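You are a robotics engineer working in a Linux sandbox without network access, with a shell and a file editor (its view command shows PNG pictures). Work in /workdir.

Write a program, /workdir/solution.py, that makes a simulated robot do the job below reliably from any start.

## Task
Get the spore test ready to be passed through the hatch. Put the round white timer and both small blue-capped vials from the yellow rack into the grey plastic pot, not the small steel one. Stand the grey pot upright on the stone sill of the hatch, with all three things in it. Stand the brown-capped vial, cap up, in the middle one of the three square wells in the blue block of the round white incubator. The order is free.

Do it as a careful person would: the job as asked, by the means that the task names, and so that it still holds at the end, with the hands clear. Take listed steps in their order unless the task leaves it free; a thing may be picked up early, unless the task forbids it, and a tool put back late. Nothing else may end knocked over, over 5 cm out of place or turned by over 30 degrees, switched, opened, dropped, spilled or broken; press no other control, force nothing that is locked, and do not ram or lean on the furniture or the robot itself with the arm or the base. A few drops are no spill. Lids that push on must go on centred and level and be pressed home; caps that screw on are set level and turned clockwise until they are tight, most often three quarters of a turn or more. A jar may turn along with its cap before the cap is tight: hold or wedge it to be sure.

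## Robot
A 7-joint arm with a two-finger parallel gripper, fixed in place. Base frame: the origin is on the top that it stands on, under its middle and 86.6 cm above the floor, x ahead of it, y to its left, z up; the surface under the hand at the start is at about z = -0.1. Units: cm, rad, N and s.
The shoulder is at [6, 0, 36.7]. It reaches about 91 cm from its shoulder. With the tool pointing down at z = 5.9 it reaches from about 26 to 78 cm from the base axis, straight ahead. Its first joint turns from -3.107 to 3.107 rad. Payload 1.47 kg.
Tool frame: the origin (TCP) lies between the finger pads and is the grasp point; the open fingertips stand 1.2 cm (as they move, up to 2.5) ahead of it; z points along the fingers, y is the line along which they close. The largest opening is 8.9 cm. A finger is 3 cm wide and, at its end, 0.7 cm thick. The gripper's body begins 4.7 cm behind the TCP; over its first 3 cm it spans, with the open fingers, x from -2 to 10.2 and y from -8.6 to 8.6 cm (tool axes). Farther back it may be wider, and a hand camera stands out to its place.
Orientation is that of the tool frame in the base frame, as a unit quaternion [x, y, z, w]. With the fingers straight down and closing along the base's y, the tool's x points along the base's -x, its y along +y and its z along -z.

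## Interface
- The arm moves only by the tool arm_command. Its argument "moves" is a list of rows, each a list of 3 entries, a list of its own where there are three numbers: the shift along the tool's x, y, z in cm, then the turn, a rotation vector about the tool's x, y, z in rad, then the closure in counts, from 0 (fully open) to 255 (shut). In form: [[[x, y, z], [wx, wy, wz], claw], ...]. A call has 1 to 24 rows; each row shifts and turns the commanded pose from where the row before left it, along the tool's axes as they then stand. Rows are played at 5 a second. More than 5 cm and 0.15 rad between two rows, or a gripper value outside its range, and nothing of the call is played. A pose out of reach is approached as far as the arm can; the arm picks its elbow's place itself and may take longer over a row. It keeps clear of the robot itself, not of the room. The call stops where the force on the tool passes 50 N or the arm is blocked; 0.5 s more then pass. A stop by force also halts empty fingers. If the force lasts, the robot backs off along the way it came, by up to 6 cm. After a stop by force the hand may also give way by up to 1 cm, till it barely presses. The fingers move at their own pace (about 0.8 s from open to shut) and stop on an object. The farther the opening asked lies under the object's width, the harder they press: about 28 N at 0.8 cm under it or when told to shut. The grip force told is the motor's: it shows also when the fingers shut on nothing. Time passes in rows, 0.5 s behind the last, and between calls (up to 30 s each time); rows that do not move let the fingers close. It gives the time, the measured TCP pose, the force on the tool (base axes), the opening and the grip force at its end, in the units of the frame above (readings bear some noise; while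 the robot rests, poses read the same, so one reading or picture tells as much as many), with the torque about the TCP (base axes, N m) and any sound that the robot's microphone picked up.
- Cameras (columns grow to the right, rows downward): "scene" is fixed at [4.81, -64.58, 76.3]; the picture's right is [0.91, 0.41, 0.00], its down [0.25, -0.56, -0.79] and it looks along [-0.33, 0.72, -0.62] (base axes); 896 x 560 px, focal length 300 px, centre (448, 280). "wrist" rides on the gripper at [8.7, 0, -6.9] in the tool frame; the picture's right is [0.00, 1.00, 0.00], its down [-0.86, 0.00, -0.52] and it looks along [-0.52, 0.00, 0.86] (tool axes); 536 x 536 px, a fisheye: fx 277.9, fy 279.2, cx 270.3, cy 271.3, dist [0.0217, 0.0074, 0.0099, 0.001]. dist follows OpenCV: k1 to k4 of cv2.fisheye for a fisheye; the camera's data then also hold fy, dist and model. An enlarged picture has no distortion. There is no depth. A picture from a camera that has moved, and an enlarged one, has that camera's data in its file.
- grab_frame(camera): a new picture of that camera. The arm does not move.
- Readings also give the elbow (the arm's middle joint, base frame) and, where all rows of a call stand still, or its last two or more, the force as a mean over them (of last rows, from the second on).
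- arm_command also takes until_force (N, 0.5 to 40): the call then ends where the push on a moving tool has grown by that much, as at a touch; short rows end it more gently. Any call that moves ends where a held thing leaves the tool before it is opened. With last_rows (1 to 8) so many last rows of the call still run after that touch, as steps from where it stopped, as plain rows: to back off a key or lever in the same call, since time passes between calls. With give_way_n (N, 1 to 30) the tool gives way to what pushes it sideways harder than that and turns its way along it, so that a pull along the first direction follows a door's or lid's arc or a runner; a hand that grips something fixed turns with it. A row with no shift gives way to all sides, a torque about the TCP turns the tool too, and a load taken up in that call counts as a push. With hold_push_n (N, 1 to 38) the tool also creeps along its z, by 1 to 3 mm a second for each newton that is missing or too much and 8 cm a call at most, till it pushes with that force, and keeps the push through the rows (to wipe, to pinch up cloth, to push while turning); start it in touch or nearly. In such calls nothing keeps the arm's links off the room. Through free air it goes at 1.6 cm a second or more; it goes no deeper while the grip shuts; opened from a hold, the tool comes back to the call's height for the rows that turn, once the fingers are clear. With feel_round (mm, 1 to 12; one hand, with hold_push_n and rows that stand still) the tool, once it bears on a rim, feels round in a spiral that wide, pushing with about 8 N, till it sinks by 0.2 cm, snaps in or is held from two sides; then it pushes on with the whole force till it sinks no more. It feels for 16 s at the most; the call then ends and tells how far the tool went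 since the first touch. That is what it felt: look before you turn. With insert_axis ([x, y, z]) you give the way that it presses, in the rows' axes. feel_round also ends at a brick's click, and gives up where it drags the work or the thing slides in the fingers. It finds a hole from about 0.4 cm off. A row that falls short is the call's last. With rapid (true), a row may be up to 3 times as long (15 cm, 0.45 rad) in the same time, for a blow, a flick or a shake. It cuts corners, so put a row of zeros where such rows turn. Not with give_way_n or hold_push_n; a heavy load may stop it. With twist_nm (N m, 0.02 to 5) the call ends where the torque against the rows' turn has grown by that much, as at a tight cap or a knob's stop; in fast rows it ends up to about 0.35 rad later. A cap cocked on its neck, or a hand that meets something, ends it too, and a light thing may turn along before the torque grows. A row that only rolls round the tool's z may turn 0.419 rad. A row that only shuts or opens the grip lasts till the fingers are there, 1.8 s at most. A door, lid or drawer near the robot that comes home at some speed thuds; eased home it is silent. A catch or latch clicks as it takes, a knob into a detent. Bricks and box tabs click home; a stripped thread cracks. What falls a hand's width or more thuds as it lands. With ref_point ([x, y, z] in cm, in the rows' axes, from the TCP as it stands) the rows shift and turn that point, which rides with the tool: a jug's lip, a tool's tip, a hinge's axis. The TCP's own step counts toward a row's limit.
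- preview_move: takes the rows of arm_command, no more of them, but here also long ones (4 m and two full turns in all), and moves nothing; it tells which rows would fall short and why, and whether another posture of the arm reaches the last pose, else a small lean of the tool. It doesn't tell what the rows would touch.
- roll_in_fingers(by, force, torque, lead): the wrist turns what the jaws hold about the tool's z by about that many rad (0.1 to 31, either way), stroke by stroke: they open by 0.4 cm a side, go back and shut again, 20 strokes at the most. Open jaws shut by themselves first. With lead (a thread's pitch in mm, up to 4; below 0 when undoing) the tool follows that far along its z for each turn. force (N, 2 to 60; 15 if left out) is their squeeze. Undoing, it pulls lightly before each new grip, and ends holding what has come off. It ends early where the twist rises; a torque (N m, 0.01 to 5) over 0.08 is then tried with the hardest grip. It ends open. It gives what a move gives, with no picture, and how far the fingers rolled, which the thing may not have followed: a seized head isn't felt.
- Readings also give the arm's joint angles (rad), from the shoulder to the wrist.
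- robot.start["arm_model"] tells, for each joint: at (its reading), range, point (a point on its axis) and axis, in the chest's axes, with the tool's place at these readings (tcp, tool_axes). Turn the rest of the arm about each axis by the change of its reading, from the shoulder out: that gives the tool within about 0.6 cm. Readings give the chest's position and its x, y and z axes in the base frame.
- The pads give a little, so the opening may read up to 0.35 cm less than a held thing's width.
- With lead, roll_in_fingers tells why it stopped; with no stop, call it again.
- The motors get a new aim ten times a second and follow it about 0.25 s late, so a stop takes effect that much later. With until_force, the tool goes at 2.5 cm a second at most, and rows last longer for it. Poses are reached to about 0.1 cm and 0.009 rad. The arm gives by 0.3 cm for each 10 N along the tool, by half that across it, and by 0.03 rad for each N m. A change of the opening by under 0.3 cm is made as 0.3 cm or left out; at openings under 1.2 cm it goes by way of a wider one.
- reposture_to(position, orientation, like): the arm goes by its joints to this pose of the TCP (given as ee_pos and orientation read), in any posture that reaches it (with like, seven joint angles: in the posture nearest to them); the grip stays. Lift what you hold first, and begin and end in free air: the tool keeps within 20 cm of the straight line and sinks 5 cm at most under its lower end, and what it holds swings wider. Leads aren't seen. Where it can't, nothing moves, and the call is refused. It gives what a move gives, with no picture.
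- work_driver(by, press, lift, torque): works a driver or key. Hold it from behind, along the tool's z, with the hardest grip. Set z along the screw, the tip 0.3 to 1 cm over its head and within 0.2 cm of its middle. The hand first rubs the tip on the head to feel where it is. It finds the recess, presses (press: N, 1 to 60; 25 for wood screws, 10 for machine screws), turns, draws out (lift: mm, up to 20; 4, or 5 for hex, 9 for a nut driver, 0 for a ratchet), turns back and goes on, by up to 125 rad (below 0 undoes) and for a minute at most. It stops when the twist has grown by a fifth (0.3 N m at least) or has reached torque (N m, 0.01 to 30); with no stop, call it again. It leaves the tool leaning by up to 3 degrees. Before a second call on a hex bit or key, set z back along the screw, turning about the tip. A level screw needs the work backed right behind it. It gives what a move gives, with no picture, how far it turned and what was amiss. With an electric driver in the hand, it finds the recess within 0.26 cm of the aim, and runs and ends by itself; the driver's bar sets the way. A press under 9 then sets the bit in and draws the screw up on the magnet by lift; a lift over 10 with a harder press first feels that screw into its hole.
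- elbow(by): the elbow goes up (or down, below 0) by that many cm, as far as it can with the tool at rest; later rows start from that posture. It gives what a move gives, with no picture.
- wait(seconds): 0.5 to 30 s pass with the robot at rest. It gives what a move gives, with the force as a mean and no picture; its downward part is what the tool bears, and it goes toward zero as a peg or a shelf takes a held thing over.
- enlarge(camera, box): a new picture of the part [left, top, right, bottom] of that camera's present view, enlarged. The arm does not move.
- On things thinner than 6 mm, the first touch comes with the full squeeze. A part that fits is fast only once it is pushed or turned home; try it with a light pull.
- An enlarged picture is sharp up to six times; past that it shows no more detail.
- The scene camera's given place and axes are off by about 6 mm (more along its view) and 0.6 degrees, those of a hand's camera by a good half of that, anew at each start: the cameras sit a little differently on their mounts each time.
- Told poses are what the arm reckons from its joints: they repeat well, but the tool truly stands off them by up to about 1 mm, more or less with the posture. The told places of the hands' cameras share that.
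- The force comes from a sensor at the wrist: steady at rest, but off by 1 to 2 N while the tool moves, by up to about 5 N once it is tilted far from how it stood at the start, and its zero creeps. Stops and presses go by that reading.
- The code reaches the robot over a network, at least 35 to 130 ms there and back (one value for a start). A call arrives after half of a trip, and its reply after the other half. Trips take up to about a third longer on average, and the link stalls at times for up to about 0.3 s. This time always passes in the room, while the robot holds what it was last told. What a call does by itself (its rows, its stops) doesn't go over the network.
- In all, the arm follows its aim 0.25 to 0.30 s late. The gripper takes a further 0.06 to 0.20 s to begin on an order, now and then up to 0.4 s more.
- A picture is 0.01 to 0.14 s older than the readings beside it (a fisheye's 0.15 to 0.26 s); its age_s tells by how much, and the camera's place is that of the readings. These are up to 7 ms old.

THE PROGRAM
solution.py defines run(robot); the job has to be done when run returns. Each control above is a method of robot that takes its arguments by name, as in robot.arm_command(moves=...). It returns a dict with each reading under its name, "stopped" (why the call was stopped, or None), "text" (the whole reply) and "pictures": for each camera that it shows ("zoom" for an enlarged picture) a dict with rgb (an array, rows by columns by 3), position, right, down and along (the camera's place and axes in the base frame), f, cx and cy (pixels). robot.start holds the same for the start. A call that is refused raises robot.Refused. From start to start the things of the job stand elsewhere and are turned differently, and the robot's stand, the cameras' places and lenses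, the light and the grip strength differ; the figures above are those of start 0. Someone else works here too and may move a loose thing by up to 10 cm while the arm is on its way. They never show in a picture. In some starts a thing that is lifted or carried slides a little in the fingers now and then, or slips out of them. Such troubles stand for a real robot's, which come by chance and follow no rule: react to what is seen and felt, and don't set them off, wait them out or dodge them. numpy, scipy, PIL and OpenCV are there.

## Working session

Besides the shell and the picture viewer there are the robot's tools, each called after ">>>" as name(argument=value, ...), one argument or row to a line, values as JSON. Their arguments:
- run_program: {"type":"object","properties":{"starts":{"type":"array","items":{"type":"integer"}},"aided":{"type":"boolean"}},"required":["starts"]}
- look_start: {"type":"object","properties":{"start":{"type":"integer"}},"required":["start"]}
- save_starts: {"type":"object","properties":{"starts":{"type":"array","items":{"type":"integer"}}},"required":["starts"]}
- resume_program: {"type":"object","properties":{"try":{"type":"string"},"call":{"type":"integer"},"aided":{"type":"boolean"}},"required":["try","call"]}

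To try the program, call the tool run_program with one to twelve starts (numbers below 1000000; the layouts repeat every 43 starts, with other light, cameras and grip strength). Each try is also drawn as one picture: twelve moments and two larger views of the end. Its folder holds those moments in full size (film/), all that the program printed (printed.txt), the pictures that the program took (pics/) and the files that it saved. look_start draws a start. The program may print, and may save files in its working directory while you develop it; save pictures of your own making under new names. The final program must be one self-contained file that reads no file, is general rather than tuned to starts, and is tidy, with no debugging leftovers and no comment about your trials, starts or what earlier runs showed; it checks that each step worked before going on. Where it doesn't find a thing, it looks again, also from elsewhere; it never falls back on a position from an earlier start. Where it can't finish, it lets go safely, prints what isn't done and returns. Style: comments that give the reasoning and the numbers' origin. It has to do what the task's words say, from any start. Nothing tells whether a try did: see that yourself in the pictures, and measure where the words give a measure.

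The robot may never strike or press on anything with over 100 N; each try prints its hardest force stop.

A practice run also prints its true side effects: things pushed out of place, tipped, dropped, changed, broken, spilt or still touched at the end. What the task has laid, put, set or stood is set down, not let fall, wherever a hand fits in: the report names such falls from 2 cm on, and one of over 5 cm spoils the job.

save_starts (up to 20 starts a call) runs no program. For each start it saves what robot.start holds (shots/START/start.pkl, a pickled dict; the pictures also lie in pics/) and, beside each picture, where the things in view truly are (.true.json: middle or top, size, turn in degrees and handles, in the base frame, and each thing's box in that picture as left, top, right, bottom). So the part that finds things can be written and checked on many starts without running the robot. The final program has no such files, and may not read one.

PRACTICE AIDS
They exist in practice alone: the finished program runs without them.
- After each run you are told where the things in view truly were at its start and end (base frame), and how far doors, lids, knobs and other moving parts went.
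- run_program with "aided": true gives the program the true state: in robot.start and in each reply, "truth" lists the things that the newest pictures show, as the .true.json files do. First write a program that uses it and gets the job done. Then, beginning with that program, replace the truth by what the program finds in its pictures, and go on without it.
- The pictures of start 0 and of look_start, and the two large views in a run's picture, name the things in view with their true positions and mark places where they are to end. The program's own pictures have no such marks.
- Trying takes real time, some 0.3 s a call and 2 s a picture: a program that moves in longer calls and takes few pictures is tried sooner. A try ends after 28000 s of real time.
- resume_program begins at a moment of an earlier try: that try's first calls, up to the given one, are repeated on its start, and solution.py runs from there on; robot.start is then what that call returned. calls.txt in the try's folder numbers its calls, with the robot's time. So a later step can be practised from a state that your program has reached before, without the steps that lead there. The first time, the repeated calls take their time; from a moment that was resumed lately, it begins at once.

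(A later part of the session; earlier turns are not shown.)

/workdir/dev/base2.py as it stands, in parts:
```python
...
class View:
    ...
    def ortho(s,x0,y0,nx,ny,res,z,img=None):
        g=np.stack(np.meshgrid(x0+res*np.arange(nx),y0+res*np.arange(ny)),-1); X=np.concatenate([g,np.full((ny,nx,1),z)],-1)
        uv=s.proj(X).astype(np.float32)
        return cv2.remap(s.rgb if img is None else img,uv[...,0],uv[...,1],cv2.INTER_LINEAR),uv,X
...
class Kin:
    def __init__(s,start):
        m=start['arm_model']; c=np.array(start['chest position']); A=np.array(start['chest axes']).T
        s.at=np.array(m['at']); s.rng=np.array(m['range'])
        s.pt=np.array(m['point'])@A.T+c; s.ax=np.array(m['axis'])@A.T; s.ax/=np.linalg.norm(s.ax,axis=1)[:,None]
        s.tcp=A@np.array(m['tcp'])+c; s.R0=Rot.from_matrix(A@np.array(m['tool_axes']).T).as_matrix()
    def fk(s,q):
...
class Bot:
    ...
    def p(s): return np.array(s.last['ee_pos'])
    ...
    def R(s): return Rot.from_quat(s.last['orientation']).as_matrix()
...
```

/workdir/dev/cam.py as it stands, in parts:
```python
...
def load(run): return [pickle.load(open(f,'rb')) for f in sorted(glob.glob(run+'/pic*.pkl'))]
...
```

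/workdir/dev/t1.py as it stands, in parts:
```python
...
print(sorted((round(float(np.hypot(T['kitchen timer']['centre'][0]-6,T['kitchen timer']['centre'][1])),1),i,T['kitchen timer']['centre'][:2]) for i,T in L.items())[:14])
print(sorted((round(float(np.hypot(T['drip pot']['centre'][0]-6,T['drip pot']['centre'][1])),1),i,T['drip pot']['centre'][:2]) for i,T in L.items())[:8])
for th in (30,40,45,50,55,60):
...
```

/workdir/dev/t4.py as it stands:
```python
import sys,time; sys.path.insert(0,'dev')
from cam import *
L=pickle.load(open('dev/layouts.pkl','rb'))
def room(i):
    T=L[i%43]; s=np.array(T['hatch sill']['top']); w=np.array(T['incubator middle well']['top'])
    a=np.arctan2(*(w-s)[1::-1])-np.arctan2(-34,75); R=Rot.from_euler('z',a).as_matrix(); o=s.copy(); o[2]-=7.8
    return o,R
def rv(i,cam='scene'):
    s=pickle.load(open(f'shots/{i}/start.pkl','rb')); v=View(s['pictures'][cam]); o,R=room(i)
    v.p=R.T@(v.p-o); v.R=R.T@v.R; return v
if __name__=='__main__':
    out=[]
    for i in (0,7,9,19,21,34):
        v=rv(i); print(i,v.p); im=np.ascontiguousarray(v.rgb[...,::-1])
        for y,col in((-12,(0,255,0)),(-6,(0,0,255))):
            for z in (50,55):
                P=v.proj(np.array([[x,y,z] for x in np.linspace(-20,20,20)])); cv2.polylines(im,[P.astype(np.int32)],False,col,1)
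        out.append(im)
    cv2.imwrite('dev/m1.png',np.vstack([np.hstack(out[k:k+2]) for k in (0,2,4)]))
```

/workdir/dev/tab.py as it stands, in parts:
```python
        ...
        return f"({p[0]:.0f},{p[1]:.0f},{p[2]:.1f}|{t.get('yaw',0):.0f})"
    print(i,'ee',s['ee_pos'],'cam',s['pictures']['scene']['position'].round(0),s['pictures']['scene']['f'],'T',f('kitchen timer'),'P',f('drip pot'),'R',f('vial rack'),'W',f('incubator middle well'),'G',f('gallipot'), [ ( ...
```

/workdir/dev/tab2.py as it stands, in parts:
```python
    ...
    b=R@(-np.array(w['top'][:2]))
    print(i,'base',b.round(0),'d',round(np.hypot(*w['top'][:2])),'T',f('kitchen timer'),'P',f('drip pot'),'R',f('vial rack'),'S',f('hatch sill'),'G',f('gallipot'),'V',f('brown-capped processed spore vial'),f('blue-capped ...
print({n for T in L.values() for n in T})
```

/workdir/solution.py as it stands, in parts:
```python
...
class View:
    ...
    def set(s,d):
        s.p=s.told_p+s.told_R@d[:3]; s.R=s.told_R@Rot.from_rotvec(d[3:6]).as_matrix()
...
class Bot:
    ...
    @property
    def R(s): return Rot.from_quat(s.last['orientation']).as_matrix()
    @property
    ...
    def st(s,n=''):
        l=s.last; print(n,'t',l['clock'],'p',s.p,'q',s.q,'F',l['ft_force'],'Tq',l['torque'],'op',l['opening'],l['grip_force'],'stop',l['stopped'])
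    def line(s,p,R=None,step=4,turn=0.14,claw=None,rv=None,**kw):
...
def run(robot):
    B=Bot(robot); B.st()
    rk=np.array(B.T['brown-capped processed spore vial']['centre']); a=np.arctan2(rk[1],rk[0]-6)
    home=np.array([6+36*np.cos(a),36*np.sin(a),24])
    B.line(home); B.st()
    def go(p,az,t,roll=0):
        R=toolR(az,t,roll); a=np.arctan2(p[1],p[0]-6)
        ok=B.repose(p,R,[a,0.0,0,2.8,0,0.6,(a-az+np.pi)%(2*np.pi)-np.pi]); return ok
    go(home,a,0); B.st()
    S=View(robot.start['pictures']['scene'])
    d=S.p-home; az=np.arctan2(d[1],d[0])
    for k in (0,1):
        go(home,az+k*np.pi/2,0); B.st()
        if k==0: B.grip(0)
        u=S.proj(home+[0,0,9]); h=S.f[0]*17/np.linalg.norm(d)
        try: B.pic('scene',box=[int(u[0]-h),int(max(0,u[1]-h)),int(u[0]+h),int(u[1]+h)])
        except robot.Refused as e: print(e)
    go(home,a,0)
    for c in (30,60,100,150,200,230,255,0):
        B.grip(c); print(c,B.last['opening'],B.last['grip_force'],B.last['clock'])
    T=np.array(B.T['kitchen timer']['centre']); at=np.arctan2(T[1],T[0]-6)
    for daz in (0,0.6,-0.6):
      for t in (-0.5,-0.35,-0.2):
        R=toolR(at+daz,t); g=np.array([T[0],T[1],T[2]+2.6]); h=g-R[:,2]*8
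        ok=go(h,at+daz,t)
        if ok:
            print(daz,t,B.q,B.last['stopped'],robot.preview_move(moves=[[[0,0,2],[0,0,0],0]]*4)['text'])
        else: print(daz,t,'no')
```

View /workdir/dev/m1.png

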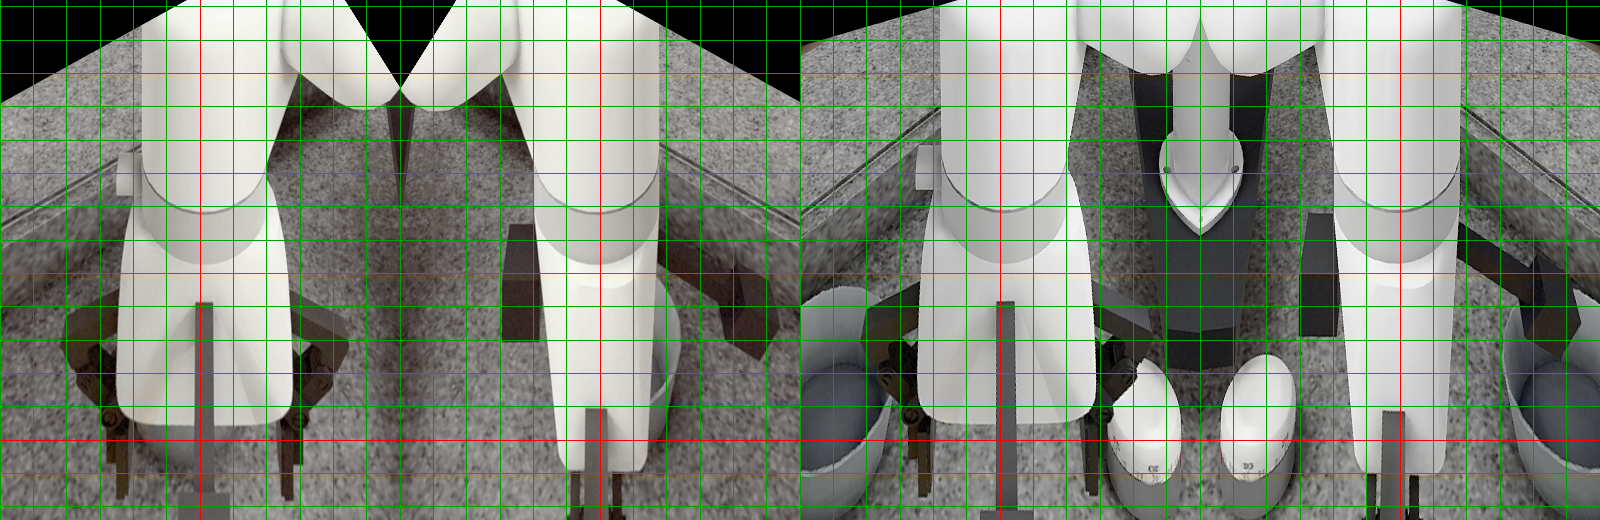

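```bash
mkdir -p /workdir/src; cd /workdir; cat > src/00_head.py <<'E'
"""Get the spore test ready for the hatch.

All lengths are in cm and all angles in rad, in the robot's base frame.
"""
import itertools

import cv2
import numpy as np
from scipy.optimize import least_squares
from scipy.spatial.transform import Rotation

UP = np.array([0.0, 0.0, 1.0])

# Sizes of the things, triangulated from enlarged pictures.  Heights count from the foot.
POT_RIM, POT_FOOT, POT_HEIGHT, POT_WALL = 6.2, 4.85, 6.05, 0.2      # outer radii
POT_SLOPE = (POT_RIM - POT_FOOT) / POT_HEIGHT
STEEL_RIM, STEEL_HEIGHT = 3.8, 4.4
TIMER_RADIUS, TIMER_SEAM, TIMER_SHOULDER, TIMER_HEIGHT = 3.08, 3.45, 5.8, 6.3
VIAL_LENGTH, CAP_LENGTH, CAP_RADIUS, TUBE_RADIUS = 5.6, 1.6, 0.6, 0.5
RACK_LENGTH, RACK_WIDTH, RACK_BAR, RACK_TOP, RACK_FLOOR = 26.0, 6.4, 2.7, 3.0, 0.6
RACK_HOLES = 4.2 * (np.arange(6) - 2.5)
BLOCK_LENGTH, BLOCK_WIDTH, BLOCK_TOP, WELL_FLOOR = 7.65, 2.48, 7.0, 4.0
WELL_SIDE, WELL_PITCH = 1.48, 2.6
INCUBATOR_RADIUS = 6.2

# The hatch: heights above the counter, depths from the sill's front edge.
SILL_HEIGHT, SILL_DEPTH, SPLASHBACK = 7.8, 20.3, 2.0
HATCH_WIDTH, SASH_HEIGHT = 74.0, 53.5


class Trouble(Exception):
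    """A step didn't work out; the job looks again and takes it up anew."""


def unit(v):
    return np.asarray(v, float) / np.linalg.norm(v, axis=-1, keepdims=True)


def heading(angle):
    """Level unit vector(s) at this azimuth."""
    angle = np.asarray(angle, float)
    return np.stack([np.cos(angle), np.sin(angle), np.zeros_like(angle)], -1)


def azimuth(v):
    return np.arctan2(v[..., 1], v[..., 0])


def wrap(angle):
    return (angle + np.pi) % (2 * np.pi) - np.pi


def turn(rotation_vector):
    return Rotation.from_rotvec(rotation_vector).as_matrix()


def tool_axes(facing, tilt=0.0, lean=0.0):
    """Fingers down and the camera toward azimuth `facing`.  `tilt` swings the fingertips toward
    the camera's side, `lean` swings them along the line on which they close."""
    return Rotation.from_euler("ZYX", [facing, -tilt, np.pi + lean]).as_matrix()
E
cat > src/10_arm.py <<'E'


# ---------------------------------------------------------------------------- the arm's shape

def fingertip(opening):
    """How far the fingertips stand ahead of the TCP: 1.2 open, 2.5 shut, on 5.5 cm cranks."""
    return np.sqrt(5.5 ** 2 - (opening / 2 - 0.9) ** 2) - 3.0


def hand_balls(opening):
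    """The hand as rows of (x, y, z, radius, room wanted round it), in the tool's frame."""
    balls = []
    # A finger is 3 cm wide; it is 0.7 thick at its end and thickens toward the knuckle.
    for back, thick in ((0, 0.7), (1.2, 0.7), (2.4, 1.1), (3.5, 1.6), (4.6, 2.6), (6.0, 4.1)):
        for x, y, side in itertools.product((-1.5, 0, 1.5), (0, thick), (-1, 1)):
            balls.append((x, side * (opening / 2 + y), fingertip(opening) - back, 0, 0.5))
    for y in (-3.2, 0, 3.2):
        balls += [(0, y, -6.7, 2.1, 1.0), (0, 0.6 * y, -10.5, 3.3, 1.5)]           # body
    balls += [(0, y, -7.0, 1.5, 1.0) for y in (-opening / 2 - 2.7, opening / 2 + 2.7)]  # knuckles
    balls += [(8.7, 0, -7.0, 2.4, 1.5), (6.2, 0, -10.5, 1.2, 1.5),                 # camera, strut
              (-4.2, 0, -11.5, 2.4, 1.5)]                                          # box at the back
    return np.array(balls, float)


class Arm:
    """Kinematics, for many postures at once, from the model that the robot gives."""

    def __init__(self, start):
        model = start["arm_model"]
        chest, axes = np.array(start["chest position"]), np.array(start["chest axes"])
        self.rest, self.range = np.array(model["at"]), np.array(model["range"])
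        self.points = np.array(model["point"]) @ axes + chest
        self.axes = unit(np.array(model["axis"]) @ axes)
        self.tcp = np.array(model["tcp"]) @ axes + chest
        self.tool = Rotation.from_matrix((np.array(model["tool_axes"]) @ axes).T).as_matrix()
        self.shoulder = self.points[0]

    def forward(self, q):
        """TCP, tool axes, and a point and the axis of every joint, for postures q (n, 7)."""
        axes, shift = np.tile(np.eye(3), (len(q), 1, 1)), np.zeros((len(q), 3))
        points, lines = [], []
        for point, axis, angle in zip(self.points, self.axes, (q - self.rest).T):
            points.append(axes @ point + shift)
            lines.append(axes @ axis)
            axes = axes @ turn(np.outer(angle, axis))
            shift = points[-1] - axes @ point
        return axes @ self.tcp + shift, axes @ self.tool, np.stack(points, 1), np.stack(lines, 1)

    def solve(self, place, axes, seed=None):
        """Postures with the elbow up for these poses, and whether each is comfortably reached."""
        if seed is None:
            bearing = azimuth(place - self.shoulder)
            seed = np.tile([0, 0.3, 0, 2.3, 0, 0.5, 0], (len(place), 1))
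            seed[:, 0] = bearing
            seed[:, 6] = wrap(bearing - azimuth(np.cross(UP, axes[:, :, 1])))
        q = seed.copy()
        # The spare freedom goes to keeping joints 3 and 5 near zero: the arm stays in one
        # upright plane, and its elbow away from the hatch.
        pull = np.array([0, 0, 1.0, 0, 0.1, 0, 0])
        for _ in range(30):
            tcp, tool, points, lines = self.forward(q)
            twist = Rotation.from_matrix(axes @ tool.transpose(0, 2, 1)).as_rotvec()
            miss = np.hstack([place - tcp, 20 * twist])         # 20 cm weigh as much as a radian
            jacobian = np.concatenate([np.cross(lines, tcp[:, None] - points), 20 * lines], 2)
            step = np.linalg.solve(jacobian @ jacobian.transpose(0, 2, 1) + np.diag(pull + 0.3),
                                   jacobian @ miss[..., None] - (pull * q)[..., None])[..., 0]
            size = np.abs(step).max(1, keepdims=True)
            if size.max() < 2e-3:
                break
            q = np.clip(q + step * 0.4 / np.maximum(size, 0.4), *self.range.T)
        spare = np.minimum(q - self.range[:, 0], self.range[:, 1] - q).min(1)
        # The arm is stretched out when joint 4 reads 0.4.
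        return q, (np.linalg.norm(miss, axis=1) < 0.2) & (spare > 0.06) & (q[:, 3] > 0.65)

    def balls(self, q, hand):
        """The moving parts of the robot as balls: centres (n, m, 3), radii and room wanted."""
        tcp, tool, points, lines = self.forward(q)
        links = [(points[:, 2] - s * lines[:, 2], 6.5) for s in (0, 8)]              # upper arm
        links += [(points[:, 3] + s * lines[:, 3], 5.5) for s in (-4.5, 4.5)]        # elbow
        links += [(points[:, 4] - s * lines[:, 4], 5.3) for s in range(5, 36, 5)]    # forearm
        links += [(points[:, 5] + s * lines[:, 5], 4.5) for s in (-3, 3)]            # wrist
        links += [(points[:, 6] - s * lines[:, 6], 4.2) for s in (0, 5, 10.5)]       # flange
        centres = np.concatenate([tcp[:, None] + hand[:, :3] @ tool.transpose(0, 2, 1),
                                  np.stack([centre for centre, _ in links], 1)], 1)
        return (centres, np.r_[hand[:, 3], [radius for _, radius in links]],
                np.r_[hand[:, 4], np.full(len(links), 3.0)])


# ---------------------------------------------------------------------------- what is in the way
# An obstacle is a function that gives the distance of points from it (below 0 inside).

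def corner_distance(beyond):
    return np.linalg.norm(np.maximum(beyond, 0), axis=-1) + np.minimum(beyond.max(-1), 0)


def box(low, high, origin=(0, 0, 0), yaw=0.0):
    middle, half = np.add(high, low) / 2, np.subtract(high, low) / 2
    axes = turn(yaw * UP)
    return lambda p: corner_distance(np.abs((p - origin) @ axes - middle) - half)


def post(top, radius):
    """An upright cylinder that ends at the point `top`."""
    return lambda p: corner_distance(np.stack(
        [np.linalg.norm(p[..., :2] - top[:2], axis=-1) - radius, p[..., 2] - top[2]], -1))


def rod(one_end, other_end, radius):
    def distance(p):
        line = other_end - one_end
        along = np.clip((p - one_end) @ line / (line @ line), 0, 1)
        return np.linalg.norm(p - one_end - along[..., None] * line, axis=-1) - radius
    return distance


def pot_wall(foot, thickness):
    """The pot's wall, thickened outward to `thickness`."""
    def distance(p):
        height = p[..., 2] - foot[2]
        inner = POT_FOOT - POT_WALL + POT_SLOPE * np.clip(height, 0, POT_HEIGHT)
        out = np.linalg.norm(p[..., :2] - foot[:2], axis=-1) - inner
        return corner_distance(np.stack([np.maximum(-out, out - thickness), height - POT_HEIGHT], -1))
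    return distance


# The robot's own stand, in the base frame: the plate, the foot under it, the column and the mast.
STAND = [box((-24, -13.2, 7.0), (13.8, 21.7, 10.0)), post(np.array([0, 0, 7.0]), 12.5),
         post(np.array([6, 0, 11.0]), 6.4), post(np.array([6, 0, 30.0]), 4.8),
         post(np.array([-17, 14, 150.0]), 4.5)]


class Hatch:
    """`corner` lies on the counter's level, under the sill's front edge at the right-hand jamb.
    The hatch's own x runs along the wall to the right, its y into the hatch."""

    def __init__(self, corner, yaw):
        self.corner, self.yaw, self.axes = corner, yaw, turn(yaw * UP)

    def inward(self, p):
        return (p - self.corner) @ self.axes

    def outward(self, p):
        return np.asarray(p, float) @ self.axes.T + self.corner

    def obstacles(self):
        far = 200
        return [box(low, high, self.corner, self.yaw) for low, high in (
            ((-far, -SPLASHBACK, -far), (far, SILL_DEPTH, SILL_HEIGHT)),
            ((0, 0, -far), (far, SILL_DEPTH, far)),
            ((-far, 0, -far), (-HATCH_WIDTH, SILL_DEPTH, far)),
            ((-far, 1, SASH_HEIGHT), (far, 8, far)))]
E
cat > dev/t6.py <<'E'
import sys,time,pickle; sys.path.insert(0,'dev')
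exec(open('src/00_head.py').read()+open('src/10_arm.py').read())
from t4 import room,rv,L
np.set_printoptions(precision=2,suppress=True,linewidth=160)
for i in range(60):
    s=pickle.load(open(f'shots/{i}/start.pkl','rb')); A=Arm(s); o,R=room(i)
    H=Hatch(o+R@[37,-12.3,0],azimuth(R[:,0])); obs=H.obstacles()
    rk=np.array(L[i%43]['blue-capped control spore vial']['centre']); a=azimuth(rk-A.shoulder)
    q,ok=A.solve((np.array([6,0,25])+36*heading(a))[None],tool_axes(a,0.1)[None]); q0=np.array(s['joint angles']); res=[]
    for keep in (1,0):
        q1=q[0].copy()
        if keep: q1[6]=q0[6]
        Q=q0+np.linspace(0,1,30)[:,None]*(q1-q0); c,r,w=A.balls(Q,hand_balls(8.9))
        d=np.min([f(c)-r for f in obs],0).min(1); ds=np.min([f(c)-r for f in STAND],0).min(1)
        res+=[d[0],d.min(),ds.min(),c[...,2].min()]
    if min(res[1],res[5])<9 or min(res[3],res[7])<20: print(i,q0,np.array(res))
# jamb and end wall
out=[]
for i in (2,9,21,35):
    v=rv(i,'wrist'); out.append(v.ortho(10,-40,500,300,0.2,7.8)[0][::-1,:,::-1].copy())
    for x in (37,94): cv2.line(out[-1],(int((x-10)*5),0),(int((x-10)*5),300),(0,0,255))
    for y in (-12.3,8): cv2.line(out[-1],(0,int(300-(y+40)*5)),(500,int(300-(y+40)*5)),(0,0,255))
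cv2.imwrite('dev/m1.png',cv2.resize(np.vstack([np.hstack(out[:2]),np.hstack(out[2:])]),None,fx=1.5,fy=1.5))
E
python3 dev/t6.py
```

```text
2 [ 0.64 -0.21  0.06  2.14  0.01  1.21 -2.45] [-2.56 -2.56  7.02 23.36 -2.56 -2.56  7.02 23.66]
9 [ 1.06 -0.52 -0.6   2.53 -0.33  1.08 -2.46] [ 1.68  1.68  5.46 23.36  1.68  1.68  5.46 23.66]
11 [-0.83 -0.27  0.61  2.36  0.18  1.01  2.8 ] [ 3.93  3.93  7.45 23.49  3.93  3.93  7.45 23.66]
13 [-1.83 -0.94  1.25  2.25  0.89  1.4   2.16] [ 1.78  1.61  0.87 23.3   1.78  1.61  0.87 23.66]
14 [-1.88 -0.86  1.16  2.16  0.77  1.46  2.13] [ 0.79  0.79  5.92 23.29  0.79  0.79  5.92 23.66]
15 [-1.86 -0.89  1.23  2.24  0.84  1.38  2.13] [ 4.83  4.83  5.59 23.29  4.83  4.83  5.59 23.66]
19 [ 0.96 -0.91 -0.54  2.61 -0.42  1.39 -2.46] [ 4.49  4.49  1.97 23.36  4.49  4.49  1.97 23.66]
21 [-1.77 -0.95  1.24  2.25  0.89  1.41  2.21] [ 2.59  2.59  5.52 23.3   2.59  2.59  5.52 23.66]
22 [-0.37  0.01 -0.05  2.09  0.    1.04  2.72] [ 3.4   3.4   8.05 23.46  3.4   3.4   8.05 23.66]
26 [ 1.   -0.75 -0.75  2.33 -0.49  1.42 -2.66] [-2.24 -2.24  2.79 23.44 -2.24 -2.24  2.79 23.66]
27 [-0.9  -0.25  0.54  2.25  0.14  1.11  2.71] [ 5.56  5.56  7.63 23.45  5.56  5.56  7.63 23.66]
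28 [ 1.09 -0.97 -0.67  2.67 -0.55  1.36 -2.35] [ 2.68  2.68  2.08 23.33  2.68  2.68  2.08 23.66]
29 [-1.9  -0.93  1.26  2.26  0.9   1.38  2.09] [-1.43 -1.43  7.04 23.29 -1.43 -1.43  7.04 23.66]
31 [ 0.9  -0.29  0.1   2.44  0.03  1.   -2.17] [-1.65 -1.65  7.8  23.3  -1.65 -1.65  7.8  23.66]
34 [ 0.88 -0.66  0.14  2.62  0.09  1.18 -2.19] [ 3.79  3.79  7.39 23.3   3.79  3.79  7.39 23.66]
37 [ 1.2  -0.67 -0.74  2.32 -0.44  1.38 -2.47] [-1.38 -1.38  4.29 23.37 -1.38 -1.38  4.29 23.66]
40 [ 1.31 -0.7  -1.26  2.31 -0.72  1.19 -2.69] [ 2.82  2.82  4.29 23.45  2.82  2.82  4.29 23.66]
44 [-0.94 -0.22  0.51  2.29  0.12  1.05  2.64] [ 5.6   5.6   8.08 23.43  5.6   5.6   8.08 23.66]
50 [ 1.   -0.38 -0.48  2.41 -0.2   1.08 -2.5 ] [ 5.77  5.65  7.22 23.38  5.77  5.18  7.22 23.66]
54 [-1.01 -0.27  0.62  2.25  0.17  1.12  2.66] [ 7.26  7.26  7.45 23.44  7.26  7.26  7.45 23.66]
57 [ 0.33  0.09 -0.62  2.12  0.07  0.95  2.81] [ 5.95  5.95  6.91 23.5   5.95  5.95  6.91 23.66]
```

View /workdir/dev/m1.png

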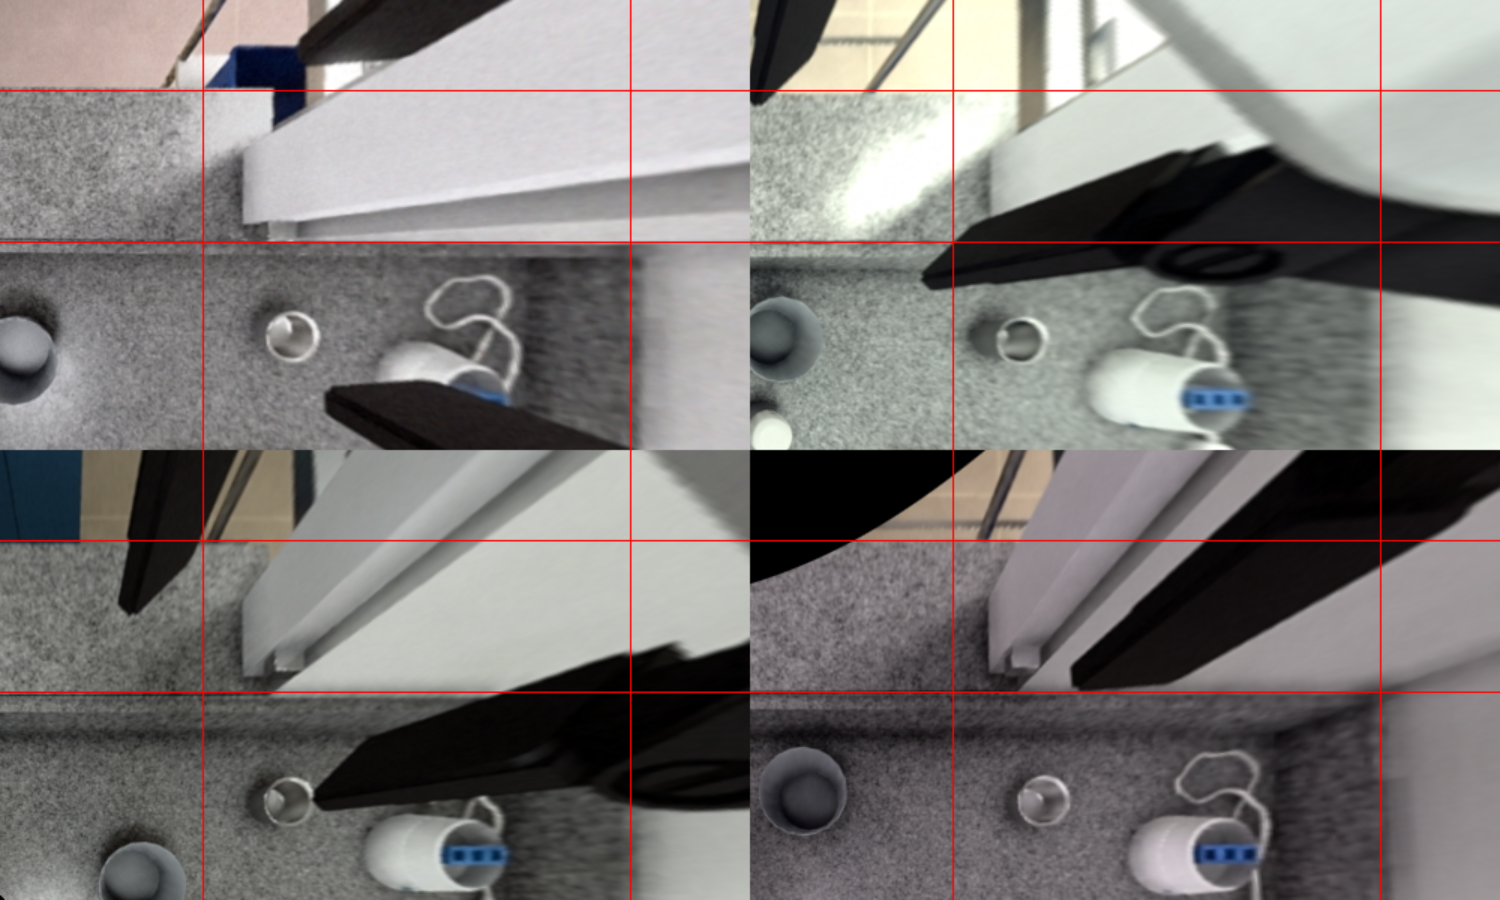

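```bash
cd /workdir; sed -i 's/^HATCH_WIDTH, SASH_HEIGHT = 74.0, 53.5/HATCH_WIDTH, SASH_HEIGHT, END_WALL = 84.0, 53.5, 52.0/; s/^from scipy.spatial.transform import Rotation/from scipy.sparse.csgraph import dijkstra\nfrom scipy.spatial.transform import Rotation/' src/00_head.py
python3 - <<'E'
p='/workdir/src/10_arm.py'; s=open(p).read()
s=s.replace("""            ((-far, 1, SASH_HEIGHT), (far, 8, far)))]""","""            ((-far, 1, SASH_HEIGHT), (far, 8, far)),
            ((END_WALL, -far, -far), (far, 0, far)))]""")
open(p,'w').write(s)
E
cat > src/20_hand.py <<'E'


# ---------------------------------------------------------------------------- moving

WIDE_OPEN = 8.88
NO_LOAD = np.zeros((0, 5))


class Hand:
    """Long moves go by the joints along a checked route, short ones in straight rows."""

    def __init__(self, robot):
        self.robot, self.arm = robot, Arm(robot.start)
        self.reading = robot.start
        self.place, self.axes = self.measured()         # the pose last commanded
        self.claw = 0
        self.load = NO_LOAD                             # the held thing as balls, in the tool's frame
        self.level = None                               # the tool's direction that must stay upright

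    def measured(self):
        return (np.array(self.reading["ee_pos"]),
                Rotation.from_quat(self.reading["orientation"]).as_matrix())

    @property
    def opening(self):
        return self.reading["opening"]

    @property
    def posture(self):
        return np.array(self.reading["joint angles"])

    def note(self, reply, place, axes):
        """Keeps the readings; gives the reason if the move was cut short."""
        self.reading = reply
        self.place, self.axes = self.measured() if reply["stopped"] else (place, axes)
        return reply["stopped"]

    def settle(self):
        """The arm follows 0.3 s late and a picture is up to 0.26 s old: let both catch up."""
        self.reading = self.robot.wait(seconds=0.5)

    def grip(self, opening):
        self.claw = int(round(np.clip((WIDE_OPEN - opening) / WIDE_OPEN, 0, 1) * 255))
        reply = self.robot.arm_command(moves=[[[0, 0, 0], [0, 0, 0], self.claw]])
        self.note(reply, self.place, self.axes)

    def slide(self, place, axes=None, speed=8.0, **limits):
        """A straight line at `speed` cm/s.  Gives the reason if it was cut short."""
        place, axes = np.array(place, float), self.axes if axes is None else axes
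        shift, swing = place - self.place, Rotation.from_matrix(self.axes.T @ axes).as_rotvec()
        count = int(max(1, np.ceil(np.linalg.norm(shift) * 5 / speed), np.ceil(np.linalg.norm(swing) / 0.08)))
        for first in range(0, count, 24):               # five rows a second, 24 to a call
            rows, at, held = [], self.place, self.axes
            for _ in range(min(24, count - first)):
                rows.append([(shift @ held / count).tolist(), (swing / count).tolist(), self.claw])
                at, held = at + shift / count, held @ turn(swing / count)
            stopped = self.note(self.robot.arm_command(moves=rows, **limits), at, held)
            if stopped:
                return stopped
        return None

    def room(self, q, obstacles, opening, load):
        """For each posture, the tightest gap as a share of the room wanted there (at most 1)."""
        centres, radii, wanted = self.arm.balls(q, np.vstack([hand_balls(opening), load]))
        gap = np.min([distance(centres) for distance in obstacles], 0) - radii
        return np.minimum((gap / wanted).min(1), 1)

    def rate(self, stops, axes, obstacles, opening, load=NO_LOAD):
        """Rates ways of straight lines through `stops` (n, k, 3) with the tool's axes (n, 3, 3).
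        Gives the postures at the first stop, and the least room on each way (-9: out of reach)."""
        first, reached = self.arm.solve(stops[:, 0], axes)
        score = np.where(reached, 1.0, -9.0)
        q = first.copy()
        for k in range(stops.shape[1]):
            live = np.flatnonzero(score > -0.5)
            if not len(live):
                break
            goal, reached = self.arm.solve(stops[live, k], axes[live], q[live])
            score[live[~reached | (np.abs(goal - q[live]).max(1) > 0.9)]] = -9
            for share in np.linspace(0.2, 1, 5) if k else [1]:
                there = q[live] + share * (goal - q[live])
                score[live] = np.minimum(score[live], self.room(there, obstacles, opening, load))
            q[live] = goal
        return first, score

    def route(self, goal, obstacles):
        """Postures that lead to `goal`, for a move that runs evenly in all joints between them."""
        start = self.posture
        bases = start + np.linspace(0, 1, 4)[:, None] * (goal - start)
        tcp, tool, _, _ = self.arm.forward(bases)
        if self.level is not None:
            tool = turn(np.cross(tool @ self.level, UP)) @ tool
        tcp[:, 2] = max(tcp[0, 2], tcp[-1, 2])
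        outward = heading(azimuth(tcp - self.arm.shoulder))
        offsets = list(itertools.product((0, 4, 9), (0, -16, -8, 8)))
        vias, reached = self.arm.solve(np.vstack([tcp + up * UP + out * outward for up, out in offsets]),
                                       np.tile(tool, (len(offsets), 1, 1)), np.tile(bases, (len(offsets), 1)))
        nodes = np.vstack([start, goal, vias[reached]])
        at_nodes = self.room(nodes, obstacles, self.opening, self.load)
        keep = (at_nodes > 0.3) | (np.arange(len(nodes)) < 2)
        nodes, at_nodes = nodes[keep], at_nodes[keep]
        span = np.linalg.norm((nodes[:, None] - nodes) * [1, 1, 1, 1, 0.5, 0.5, 0.3], axis=-1)
        cost, checked = span + 0.4, set()
        while True:                                     # legs are only checked once they look best
            total, before = dijkstra(cost, indices=0, return_predecessors=True)
            if not total[1] < 500:
                raise Trouble("no free way for the arm")
            path = [1]
            while path[0] != 0:
                path.insert(0, before[path[0]])
            fresh = [leg for leg in zip(path, path[1:]) if leg not in checked]
            if not fresh:
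                return nodes[path[1:]]
            for a, b in fresh:
                q = nodes[a] + np.linspace(0, 1, int(8 + 50 * span[a, b]))[:, None] * (nodes[b] - nodes[a])
                room = self.room(q, obstacles, self.opening, self.load).min()
                cost[a, b] += 10 * (1 - room) + 1000 * (room < min(0.3, at_nodes[[a, b]].min() - 0.1))
                if self.level is not None:
                    slant = np.arccos(np.clip((self.arm.forward(q)[1] @ self.level)[:, 2], -1, 1))
                    cost[a, b] += 40 * max(0, slant.max() - 0.08)
                checked.add((a, b))

    def swing(self, place, axes, q):
        try:
            reply = self.robot.reposture_to(position=np.asarray(place).tolist(), like=q.tolist(),
                                            orientation=Rotation.from_matrix(axes).as_quat().tolist())
        except self.robot.Refused as refusal:
            raise Trouble(f"a move was refused ({refusal})")
        stopped = self.note(reply, np.array(place, float), axes)
        if stopped:
            raise Trouble(f"a move was cut short ({stopped})")

    def travel(self, place, axes, q, obstacles):
        vias = self.route(q, obstacles)[:-1]
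        if len(vias):
            for via, at, held in zip(vias, *self.arm.forward(vias)[:2]):
                self.swing(at, held, via)
        self.swing(place, axes, q)
E
cat > dev/aided_job.py <<'E'

import os, pickle
np.set_printoptions(precision=2,suppress=True,linewidth=200)
ORDER='B'
class Log:
    def __init__(s,robot): s._r=robot; s.start=robot.start; s.Refused=robot.Refused; s.T={t['name']:t for t in robot.start.get('truth',[])}
    def __getattr__(s,n):
        def f(**k):
            r=getattr(s._r,n)(**k)
            for t in r.get('truth') or []: s.T[t['name']]=t
            if r.get('stopped') or 'sound' in r['text']: print('   [%s] t=%s'%(n,r.get('clock')),r['stopped'],r.get('ft_force'),[l for l in r['text'].split('\n') if 'sound' in l])
            return r
        return f
def ring(r,z,n=12): return np.array([[r*np.cos(a),r*np.sin(a),z] for a in np.arange(n)*2*np.pi/n])
def as_load(points,place,axes,radius=0,want=0.5):
    return np.hstack([(points-place)@axes,np.full((len(points),1),radius),np.full((len(points),1),want)])
BLUE=['blue-capped control spore vial','blue-capped processed spore vial']; BROWN='brown-capped processed spore vial'
class Job:
    def __init__(s,robot):
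        s.r=Log(robot); s.h=Hand(s.r); s.T=s.r.T; s.hatch=None
    def look(s,zoom=None):
        s.h.settle(); P=s.r.grab_frame(camera='wrist')
    def c(s,n): return np.array(s.T[n].get('centre',s.T[n].get('top')),float)
    def foot(s,n): p=s.c(n); p[2]=s.T[n]['foot_top_z'][0]; return p
    def obst(s,skip=(),thick=1.5):
        o=list(STAND)+s.hatch.obstacles()+[lambda p:p[...,2]-s.z0+0.5]
        if 'pot' not in skip: o.append(pot_wall(s.foot('drip pot'),thick))
        if 'timer' not in skip: o.append(post(s.foot('kitchen timer')+TIMER_HEIGHT*UP,TIMER_RADIUS))
        for n in BLUE+[BROWN]:
            if n not in skip and s.T[n]['tilt']<10: o.append(rod(s.c(n)-2.2*UP,s.c(n)+2.3*UP,0.6))
        if 'rack' not in skip: o.append(box((-13,-1.4,0),(13,1.4,3),s.foot('vial rack'),np.radians(s.T['vial rack']['yaw'])))
        if 'inc' not in skip: o.append(post(s.c('incubator middle well')+3*UP,5.5))
        return o
    def st(s,n,thing=None):
        l=s.h.reading; t=s.T.get(thing)
        rel='' if t is None else f"rel {(s.c(thing)-s.h.place)@s.h.axes} c {t['centre']} tilt {t['tilt']}"
        print(n,'t',l['clock'],'p',s.h.place,'F',l.get('mean force',l['ft_force']),'op',l['opening'],l['grip_force'],rel)
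    def start(s):
        h=s.h; a=azimuth(s.c(BLUE[0])-h.arm.shoulder)
        for k,(p,R) in enumerate([(np.array([6,0,25])+36*heading(a),tool_axes(a,0.1)),(np.array([6,0,25])+36*heading(a),tool_axes(a+0.9,0.7))]):
            q,ok=h.arm.solve(p[None],R[None]); h.swing(p,R,q[0]); s.look()
        s.z0=s.T['drip pot']['foot_top_z'][0]
        yaw=np.radians(s.T['hatch sill']['yaw']); o=s.c('hatch sill'); o[2]=s.z0
        s.hatch=Hatch(o+turn(yaw*UP)@[42,-12.3,0],yaw)
    def best(s,stops,axes,obst,opening,cost,load=NO_LOAD,name=''):
        q,sc=s.h.rate(np.array(stops),np.array(axes),obst,opening,load)
        tot=sc-np.array(cost)-0.03*np.abs(q[:,6])-0.1*np.abs(q[:,4])-0.2*np.abs(q[:,2]); k=np.argmax(tot)
        print('  plan',name,'score %.2f'%sc[k],'n ok',(sc>0.3).sum(),'q',q[k])
        if sc[k]<0.1: raise Trouble('no pose '+name)
        return k,q[k]
    def lower(s,goal,force=4):
        h=s.h
        st=h.slide(goal+0.5*UP,speed=2.5,until_force=force)
        if not st: st=h.slide(goal-0.4*UP,speed=0.5,until_force=force)
        print('  touch at dz %.2f'%(h.place[2]-goal[2]),st)
    def take(s,name,stops,axes,opening,cost,shut,obst):
        h=s.h
        k,q=s.best(stops,axes,obst,opening,cost,name=name); c0=s.c(name)
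        h.grip(opening); h.travel(stops[k][0],axes[k],q,s.obst()); s.look()
        if np.linalg.norm(s.c(name)-c0)>0.2: print('MOVED',name,c0,s.c(name)); raise Trouble('moved')
        st=h.slide(stops[k][-1],speed=2.5,until_force=6)
        if st: h.slide(stops[k][0]); raise Trouble('touch')
        s.look(); s.st('before',name)
        if np.linalg.norm(s.c(name)-c0)>0.3: print('MOVED late',name,c0,s.c(name)); h.slide(stops[k][0]); raise Trouble('moved')
        h.grip(shut); s.look(); s.st('gripped',name)
        return k
    def put(s,name,cands,points,radius,skip,release,held_opening,cost):
        # cands: (foot position of the reference point, yaw turn)
        h=s.h; stops=[];axes=[]
        for p,ref,yaw,up in cands:
            R=turn(yaw*UP)@h.axes; g=p-R@ref; stops.append([g+up*UP,g]); axes.append(R)
        k,q=s.best(stops,axes,s.obst(skip),release,cost,name='put '+name)
        c0=s.c('drip pot')
        h.travel(stops[k][0],axes[k],q,s.obst([x for x in skip if x!='inc'])); s.look(); s.st('carried',name)
        if name!='drip pot' and np.linalg.norm(s.c('drip pot')-c0)>0.2:
            print('MOVED pot',c0,s.c('drip pot')); d=s.c('drip pot')-c0; stops[k]=[x+d for x in stops[k]]; h.slide(stops[k][0])
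        s.lower(stops[k][1]); s.look(); s.st('down',name)
        h.grip(release); h.load=NO_LOAD; h.level=None
        if name=='drip pot': h.slide(h.place-h.axes[:,2]*5,speed=5)
        else: h.slide(h.place+UP*6,speed=5)
        s.look(); s.st('left',name)
    def timer(s):
        h=s.h; f=s.foot('kitchen timer'); stops=[];axes=[];cost=[]
        for t in (0.25,0,-0.2,-0.35):
            for a in np.arange(24)*np.pi/12:
                R=tool_axes(a,t); g=f+UP*(2.0+1.5*abs(np.sin(t)))-R[:,2]*fingertip(6.1)
                stops.append([g-R[:,2]*8,g]); axes.append(R); cost.append(0.5*abs(t))
        k=s.take('kitchen timer',stops,axes,8.0,cost,0,s.obst())
        ref=(f-h.place)@h.axes; h.load=as_load(np.vstack([ring(3.1,0),ring(3.1,5.8)])+f,h.place,h.axes); h.level=UP@h.axes
        st=h.slide(h.place+0.5*UP,speed=3) or h.slide(h.place-h.axes[:,2]*7.5,speed=6); s.look(); s.st('lifted','kitchen timer')
        if st: raise Trouble(st)
        pf=s.foot('drip pot')+0.2*UP; cands=[]
        face=azimuth(np.cross(UP,h.axes[:,1]))
        for yaw in np.arange(24)*np.pi/12:
            for sg in (1,-1): cands.append((pf+sg*1.1*heading(face+yaw),ref,yaw,7.5))
        s.put('kitchen timer',cands,None,0,['timer'],6.8,6.1,np.zeros(len(cands)))
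    def vial(s,name):
        h=s.h; top=s.c(name)+2.8*UP; stops=[];axes=[];cost=[]
        tilts=(0.3,0) if name!=BROWN else (0.9,0.8,0.7,0.6,0.5)
        for t in tilts:
            if name==BROWN:
                w=s.c('incubator middle well')+5.6*UP; R=tool_axes(azimuth(w-h.arm.shoulder),t); g=w-0.8*UP-R[:,2]*1.6
                q,ok=h.arm.solve(np.array([g+1.0*heading(azimuth(w-h.arm.shoulder))]),R[None]); print(t,q,ok)
                if not ok[0] and t!=0.9: continue
            for a in np.arange(24)*np.pi/12+np.radians(s.T['vial rack']['yaw']):
                R=tool_axes(a,t); g=top-0.8*UP-R[:,2]*1.6
                stops.append([g+6*UP,g]); axes.append(R); cost.append(0.3*abs(t-(0.65 if name==BROWN else 0.3)))
        k=s.take(name,stops,axes,3.0,cost,0.6,s.obst())
        f=top-5.6*UP; ref=(f-h.place)@h.axes; h.load=as_load(np.array([f+z*UP for z in (0.5,2,3.5)]),h.place,h.axes,0.5,0.8); h.level=UP@h.axes
        st=h.slide(h.place+7*UP,speed=5); s.look(); s.st('lifted',name)
        if st: raise Trouble(st)
        cands=[];cost=[]
        if name==BROWN:
            w=s.c('incubator middle well')
            for yaw in np.arange(48)*np.pi/24: cands.append((w,ref,yaw,4.2)); cost.append(0)
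            s.put(name,cands,None,0,[name,'inc'],2.2,1.2,cost)
        else:
            pf=s.foot('drip pot')+0.2*UP; u=azimuth(pf-s.foot('kitchen timer'))
            for da in (-0.4,0.4,-0.6,0.6,-0.8,0.8):
                for r in (3.3,3.5,3.7):
                    p=pf+r*heading(u+da)
                    if any(np.linalg.norm((s.c(n)-p)[:2])<2 for n in BLUE if n!=name): continue
                    for yaw in np.arange(24)*np.pi/12: cands.append((p,ref,yaw,7.5)); cost.append(0)
            s.put(name,cands,None,0,[name],1.7,1.2,cost)
    def pot(s):
        h=s.h; f=s.foot('drip pot'); stops=[];axes=[];cost=[]; lean=np.arctan(POT_SLOPE)
        for t in (0,0.25,-0.25):
            for a in np.arange(24)*np.pi/12:
                for sg in (1,-1):
                    R=tool_axes(a+sg*np.pi/2,0,sg*lean)@turn([0,t,0])
                    if R[:,2]@heading(a)>0: R=tool_axes(a+sg*np.pi/2,0,-sg*lean)@turn([0,t,0])
                    g=f+heading(a)*(POT_RIM-0.2)+UP*POT_HEIGHT-R[:,2]*(-0.1)
                    stops.append([g-R[:,2]*7,g]); axes.append(R); cost.append(abs(t))
        k=s.take('drip pot',stops,axes,2.0,cost,0,s.obst(thick=0.2))
        ref=(f-h.place)@h.axes; h.load=as_load(np.vstack([ring(4.85,0),ring(6.2,6.05)])+f,h.place,h.axes,0,1.0); h.level=UP@h.axes
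        st=h.slide(h.place+1*UP,speed=3) or h.slide(h.place+8*UP,speed=5); s.look(); s.st('lifted','drip pot')
        if st: raise Trouble(st)
        cands=[];cost=[]
        for x in (-14,-20,-26):
            for yaw in np.arange(24)*np.pi/12: cands.append((s.hatch.outward([x,11.8,SILL_HEIGHT]),ref,yaw,1.5)); cost.append(0.01*abs(x+20))
        inside=['timer']+BLUE if ORDER=='A' else []
        s.put('drip pot',cands,None,0,['pot']+inside,2.0,0.2,cost)
def run(robot):
    J=Job(robot); J.start()
    steps=[J.timer,lambda:J.vial(BLUE[0]),lambda:J.vial(BLUE[1])]
    steps=[lambda:J.vial(BROWN)]+([J.pot]+steps if ORDER=='B' else steps+[J.pot])
    for f in steps:
        for n in range(3):
            try: f(); break
            except Trouble as e:
                print('TROUBLE',e)
                if 'moved' not in str(e):
                    J.h.settle(); J.look(); print({k:(v.get('centre'),v.get('tilt')) for k,v in J.T.items()}); return
E
cat src/00_head.py src/10_arm.py src/20_hand.py dev/aided_job.py > solution.py
```

```text
(no output)
```

>>> run_program(
  starts=[0],
  aided=true,
)

```text
start 0: the program ran to its end; ended at 89 s after 75 calls; force stops 0; side effects: none; picture: runs/009_start0/film.png
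truly, at the start (base frame, cm): kitchen timer middle [41.3, -9.9, 1.6], turned -23.0 degrees; drip pot middle [41.4, 25.1, 2.9], turned -12.0 degrees; blue-capped control spore vial middle [51.2, 0.4, 3.3], turned 1.0 degrees; blue-capped processed spore vial middle [55.4, 0.5, 3.3], turned 1.0 degrees; brown-capped processed spore vial middle [47.0, 0.3, 3.3], turned 1.0 degrees; incubator middle well top [82.9, 17.2, 3.9], turned 1.0 degrees; vial rack middle [53.3, 0.4, 1.4], turned 1.0 degrees; gallipot middle [59.7, 24.6, 2.1], turned 1.0 degrees; dial middle [41.3, -9.9, 4.6], turned to 0.0 degrees (shut 0.0, open 355.0)
truly, at the end (base frame, cm): kitchen timer middle [41.6, -11.1, 1.6], turned -20.0 degrees; drip pot middle [29.1, 48.9, 10.7], turned -37.0 degrees; blue-capped control spore vial middle [51.2, 0.4, 3.3], turned 1.0 degrees; blue-capped processed spore vial middle [55.4, 0.5, 3.3], turned 1.0 degrees; hatch sill top [7.1, 49.3, 7.7], turned 1.0 degrees; brown-capped processed spore vial middle [82.9, 17.2, 6.7], turned 16.0 degrees; incubator middle well top [82.9, 17.2, 3.9], turned 1.0 degrees; dial middle [41.6, -11.1, 4.6], turned to 0.4 degrees (shut 0.0, open 355.0); vial rack middle [53.3, 0.4, 1.4], turned 1.0 degrees; gallipot middle [59.7, 24.6, 2.1], turned 1.0 degrees
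truly, parts that move: dial turns from 0 (shut) to 355 (open) degrees: 0 at the start, 0 to 0.4 on the way, 0.4 at the end
1.00 n ok 83 q [ 0.43  0.47  0.01  2.01  0.18  0.84 -1.  ]
before t 48.1 p [47.17 23.55  5.85] F [-0.3, 0.04, -0.06] op 1.93 0.1 rel [ 0.   -5.19  4.18] c [41.4, 25.1, 2.9] tilt 0
gripped t 50.5 p [47.17 23.55  5.85] F [-0.14, 0.21, -0.12] op 0.87 28.1 rel [-0.07 -5.09  4.06] c [41.5, 25.0, 3.0] tilt 1
lifted t 55.0 p [47.17 23.55 14.85] F [-0.34, -0.12, -0.92] op 0.87 27.8 rel [-0.07 -5.07  4.16] c [41.5, 25.0, 11.9] tilt 1
  plan put drip pot score 1.00 n ok 28 q [ 0.94  0.42  0.02  2.05  0.34  0.66 -0.09]
carried t 59.7 p [33.33 44.96 15.15] F [-0.21, -0.42, -0.99] op 0.84 27.8 rel [-0.28 -4.93  4.13] c [29.1, 48.8, 12.2] tilt 1
   [arm_command] t=63.9 stopped in row 9: the force on the tool changed by as much as was asked; the commanded pose now lies on the row's line, as far along as the tool got [-0.3, -0.5, 0.3] []
  touch at dz 0.09 stopped in row 9: the force on the tool changed by as much as was asked; the commanded pose now lies on the row's line, as far along as the tool got
down t 64.9 p [33.38 45.01 13.74] F [-0.36, -0.51, 0.24] op 0.84 28.3 rel [-0.25 -5.01  4.11] c [29.1, 48.9, 10.8] tilt 1
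left t 68.8 p [34.15 44.27 18.62] F [-0.28, -0.16, 0.0] op 1.96 0.0 rel [-0.24 -4.99  9.21] c [29.1, 48.9, 10.7] tilt 0
  plan kitchen timer score 1.00 n ok 85 q [-0.27  0.12  0.    2.63  0.    0.4  -0.01]
before t 80.1 p [41.3  -9.9   3.96] F [-0.41, -0.17, 0.05] op 8.04 0.1 rel [0.   0.   2.36] c [41.3, -9.9, 1.6] tilt 0
gripped t 83.0 p [41.3  -9.9   3.96] F [-0.2, -0.23, 0.32] op 6.13 26.9 rel [0.   0.   2.36] c [41.3, -9.9, 1.6] tilt 0
   [arm_command] t=85.9 stopped in row 7: the held thing left the tool; the commanded pose is now the measured one [-0.7, 0.0, -0.2] []
lifted t 86.9 p [41.28 -9.88 12.03] F [-0.49, 0.07, -0.2] op 0.0 20.2 rel [ 0.6   1.08 10.43] c [41.6, -11.1, 1.6] tilt 0
TROUBLE stopped in row 7: the held thing left the tool; the commanded pose is now the measured one
{'kitchen timer': ([41.6, -11.1, 1.6], 0), 'drip pot': ([29.1, 48.9, 10.7], 0), 'blue-capped control spore vial': ([51.2, 0.4, 3.3], 0), 'blue-capped processed spore vial': ([55.4, 0.5, 3.3], 0), 'brown-capped processed spore vial': ([82.9, 17.2, 6.7], 0), 'incubator middle well': (None, None), 'vial rack': ([53.3, 0.4, 1.4], 0), 'gallipot': ([59.7, 24.6, 2.1], 0), 'dial': ([41.6, -11.1, 4.6], None), 'hatch sill': (None, None), 'spore incubator': ([82.9, 17.2, 3.4], 0), 'spore incubator plug': ([95.2, 6.5, -0.1], 0), 'spore incubator cord': ([93.6, 25.8, 0.4], None)}
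```

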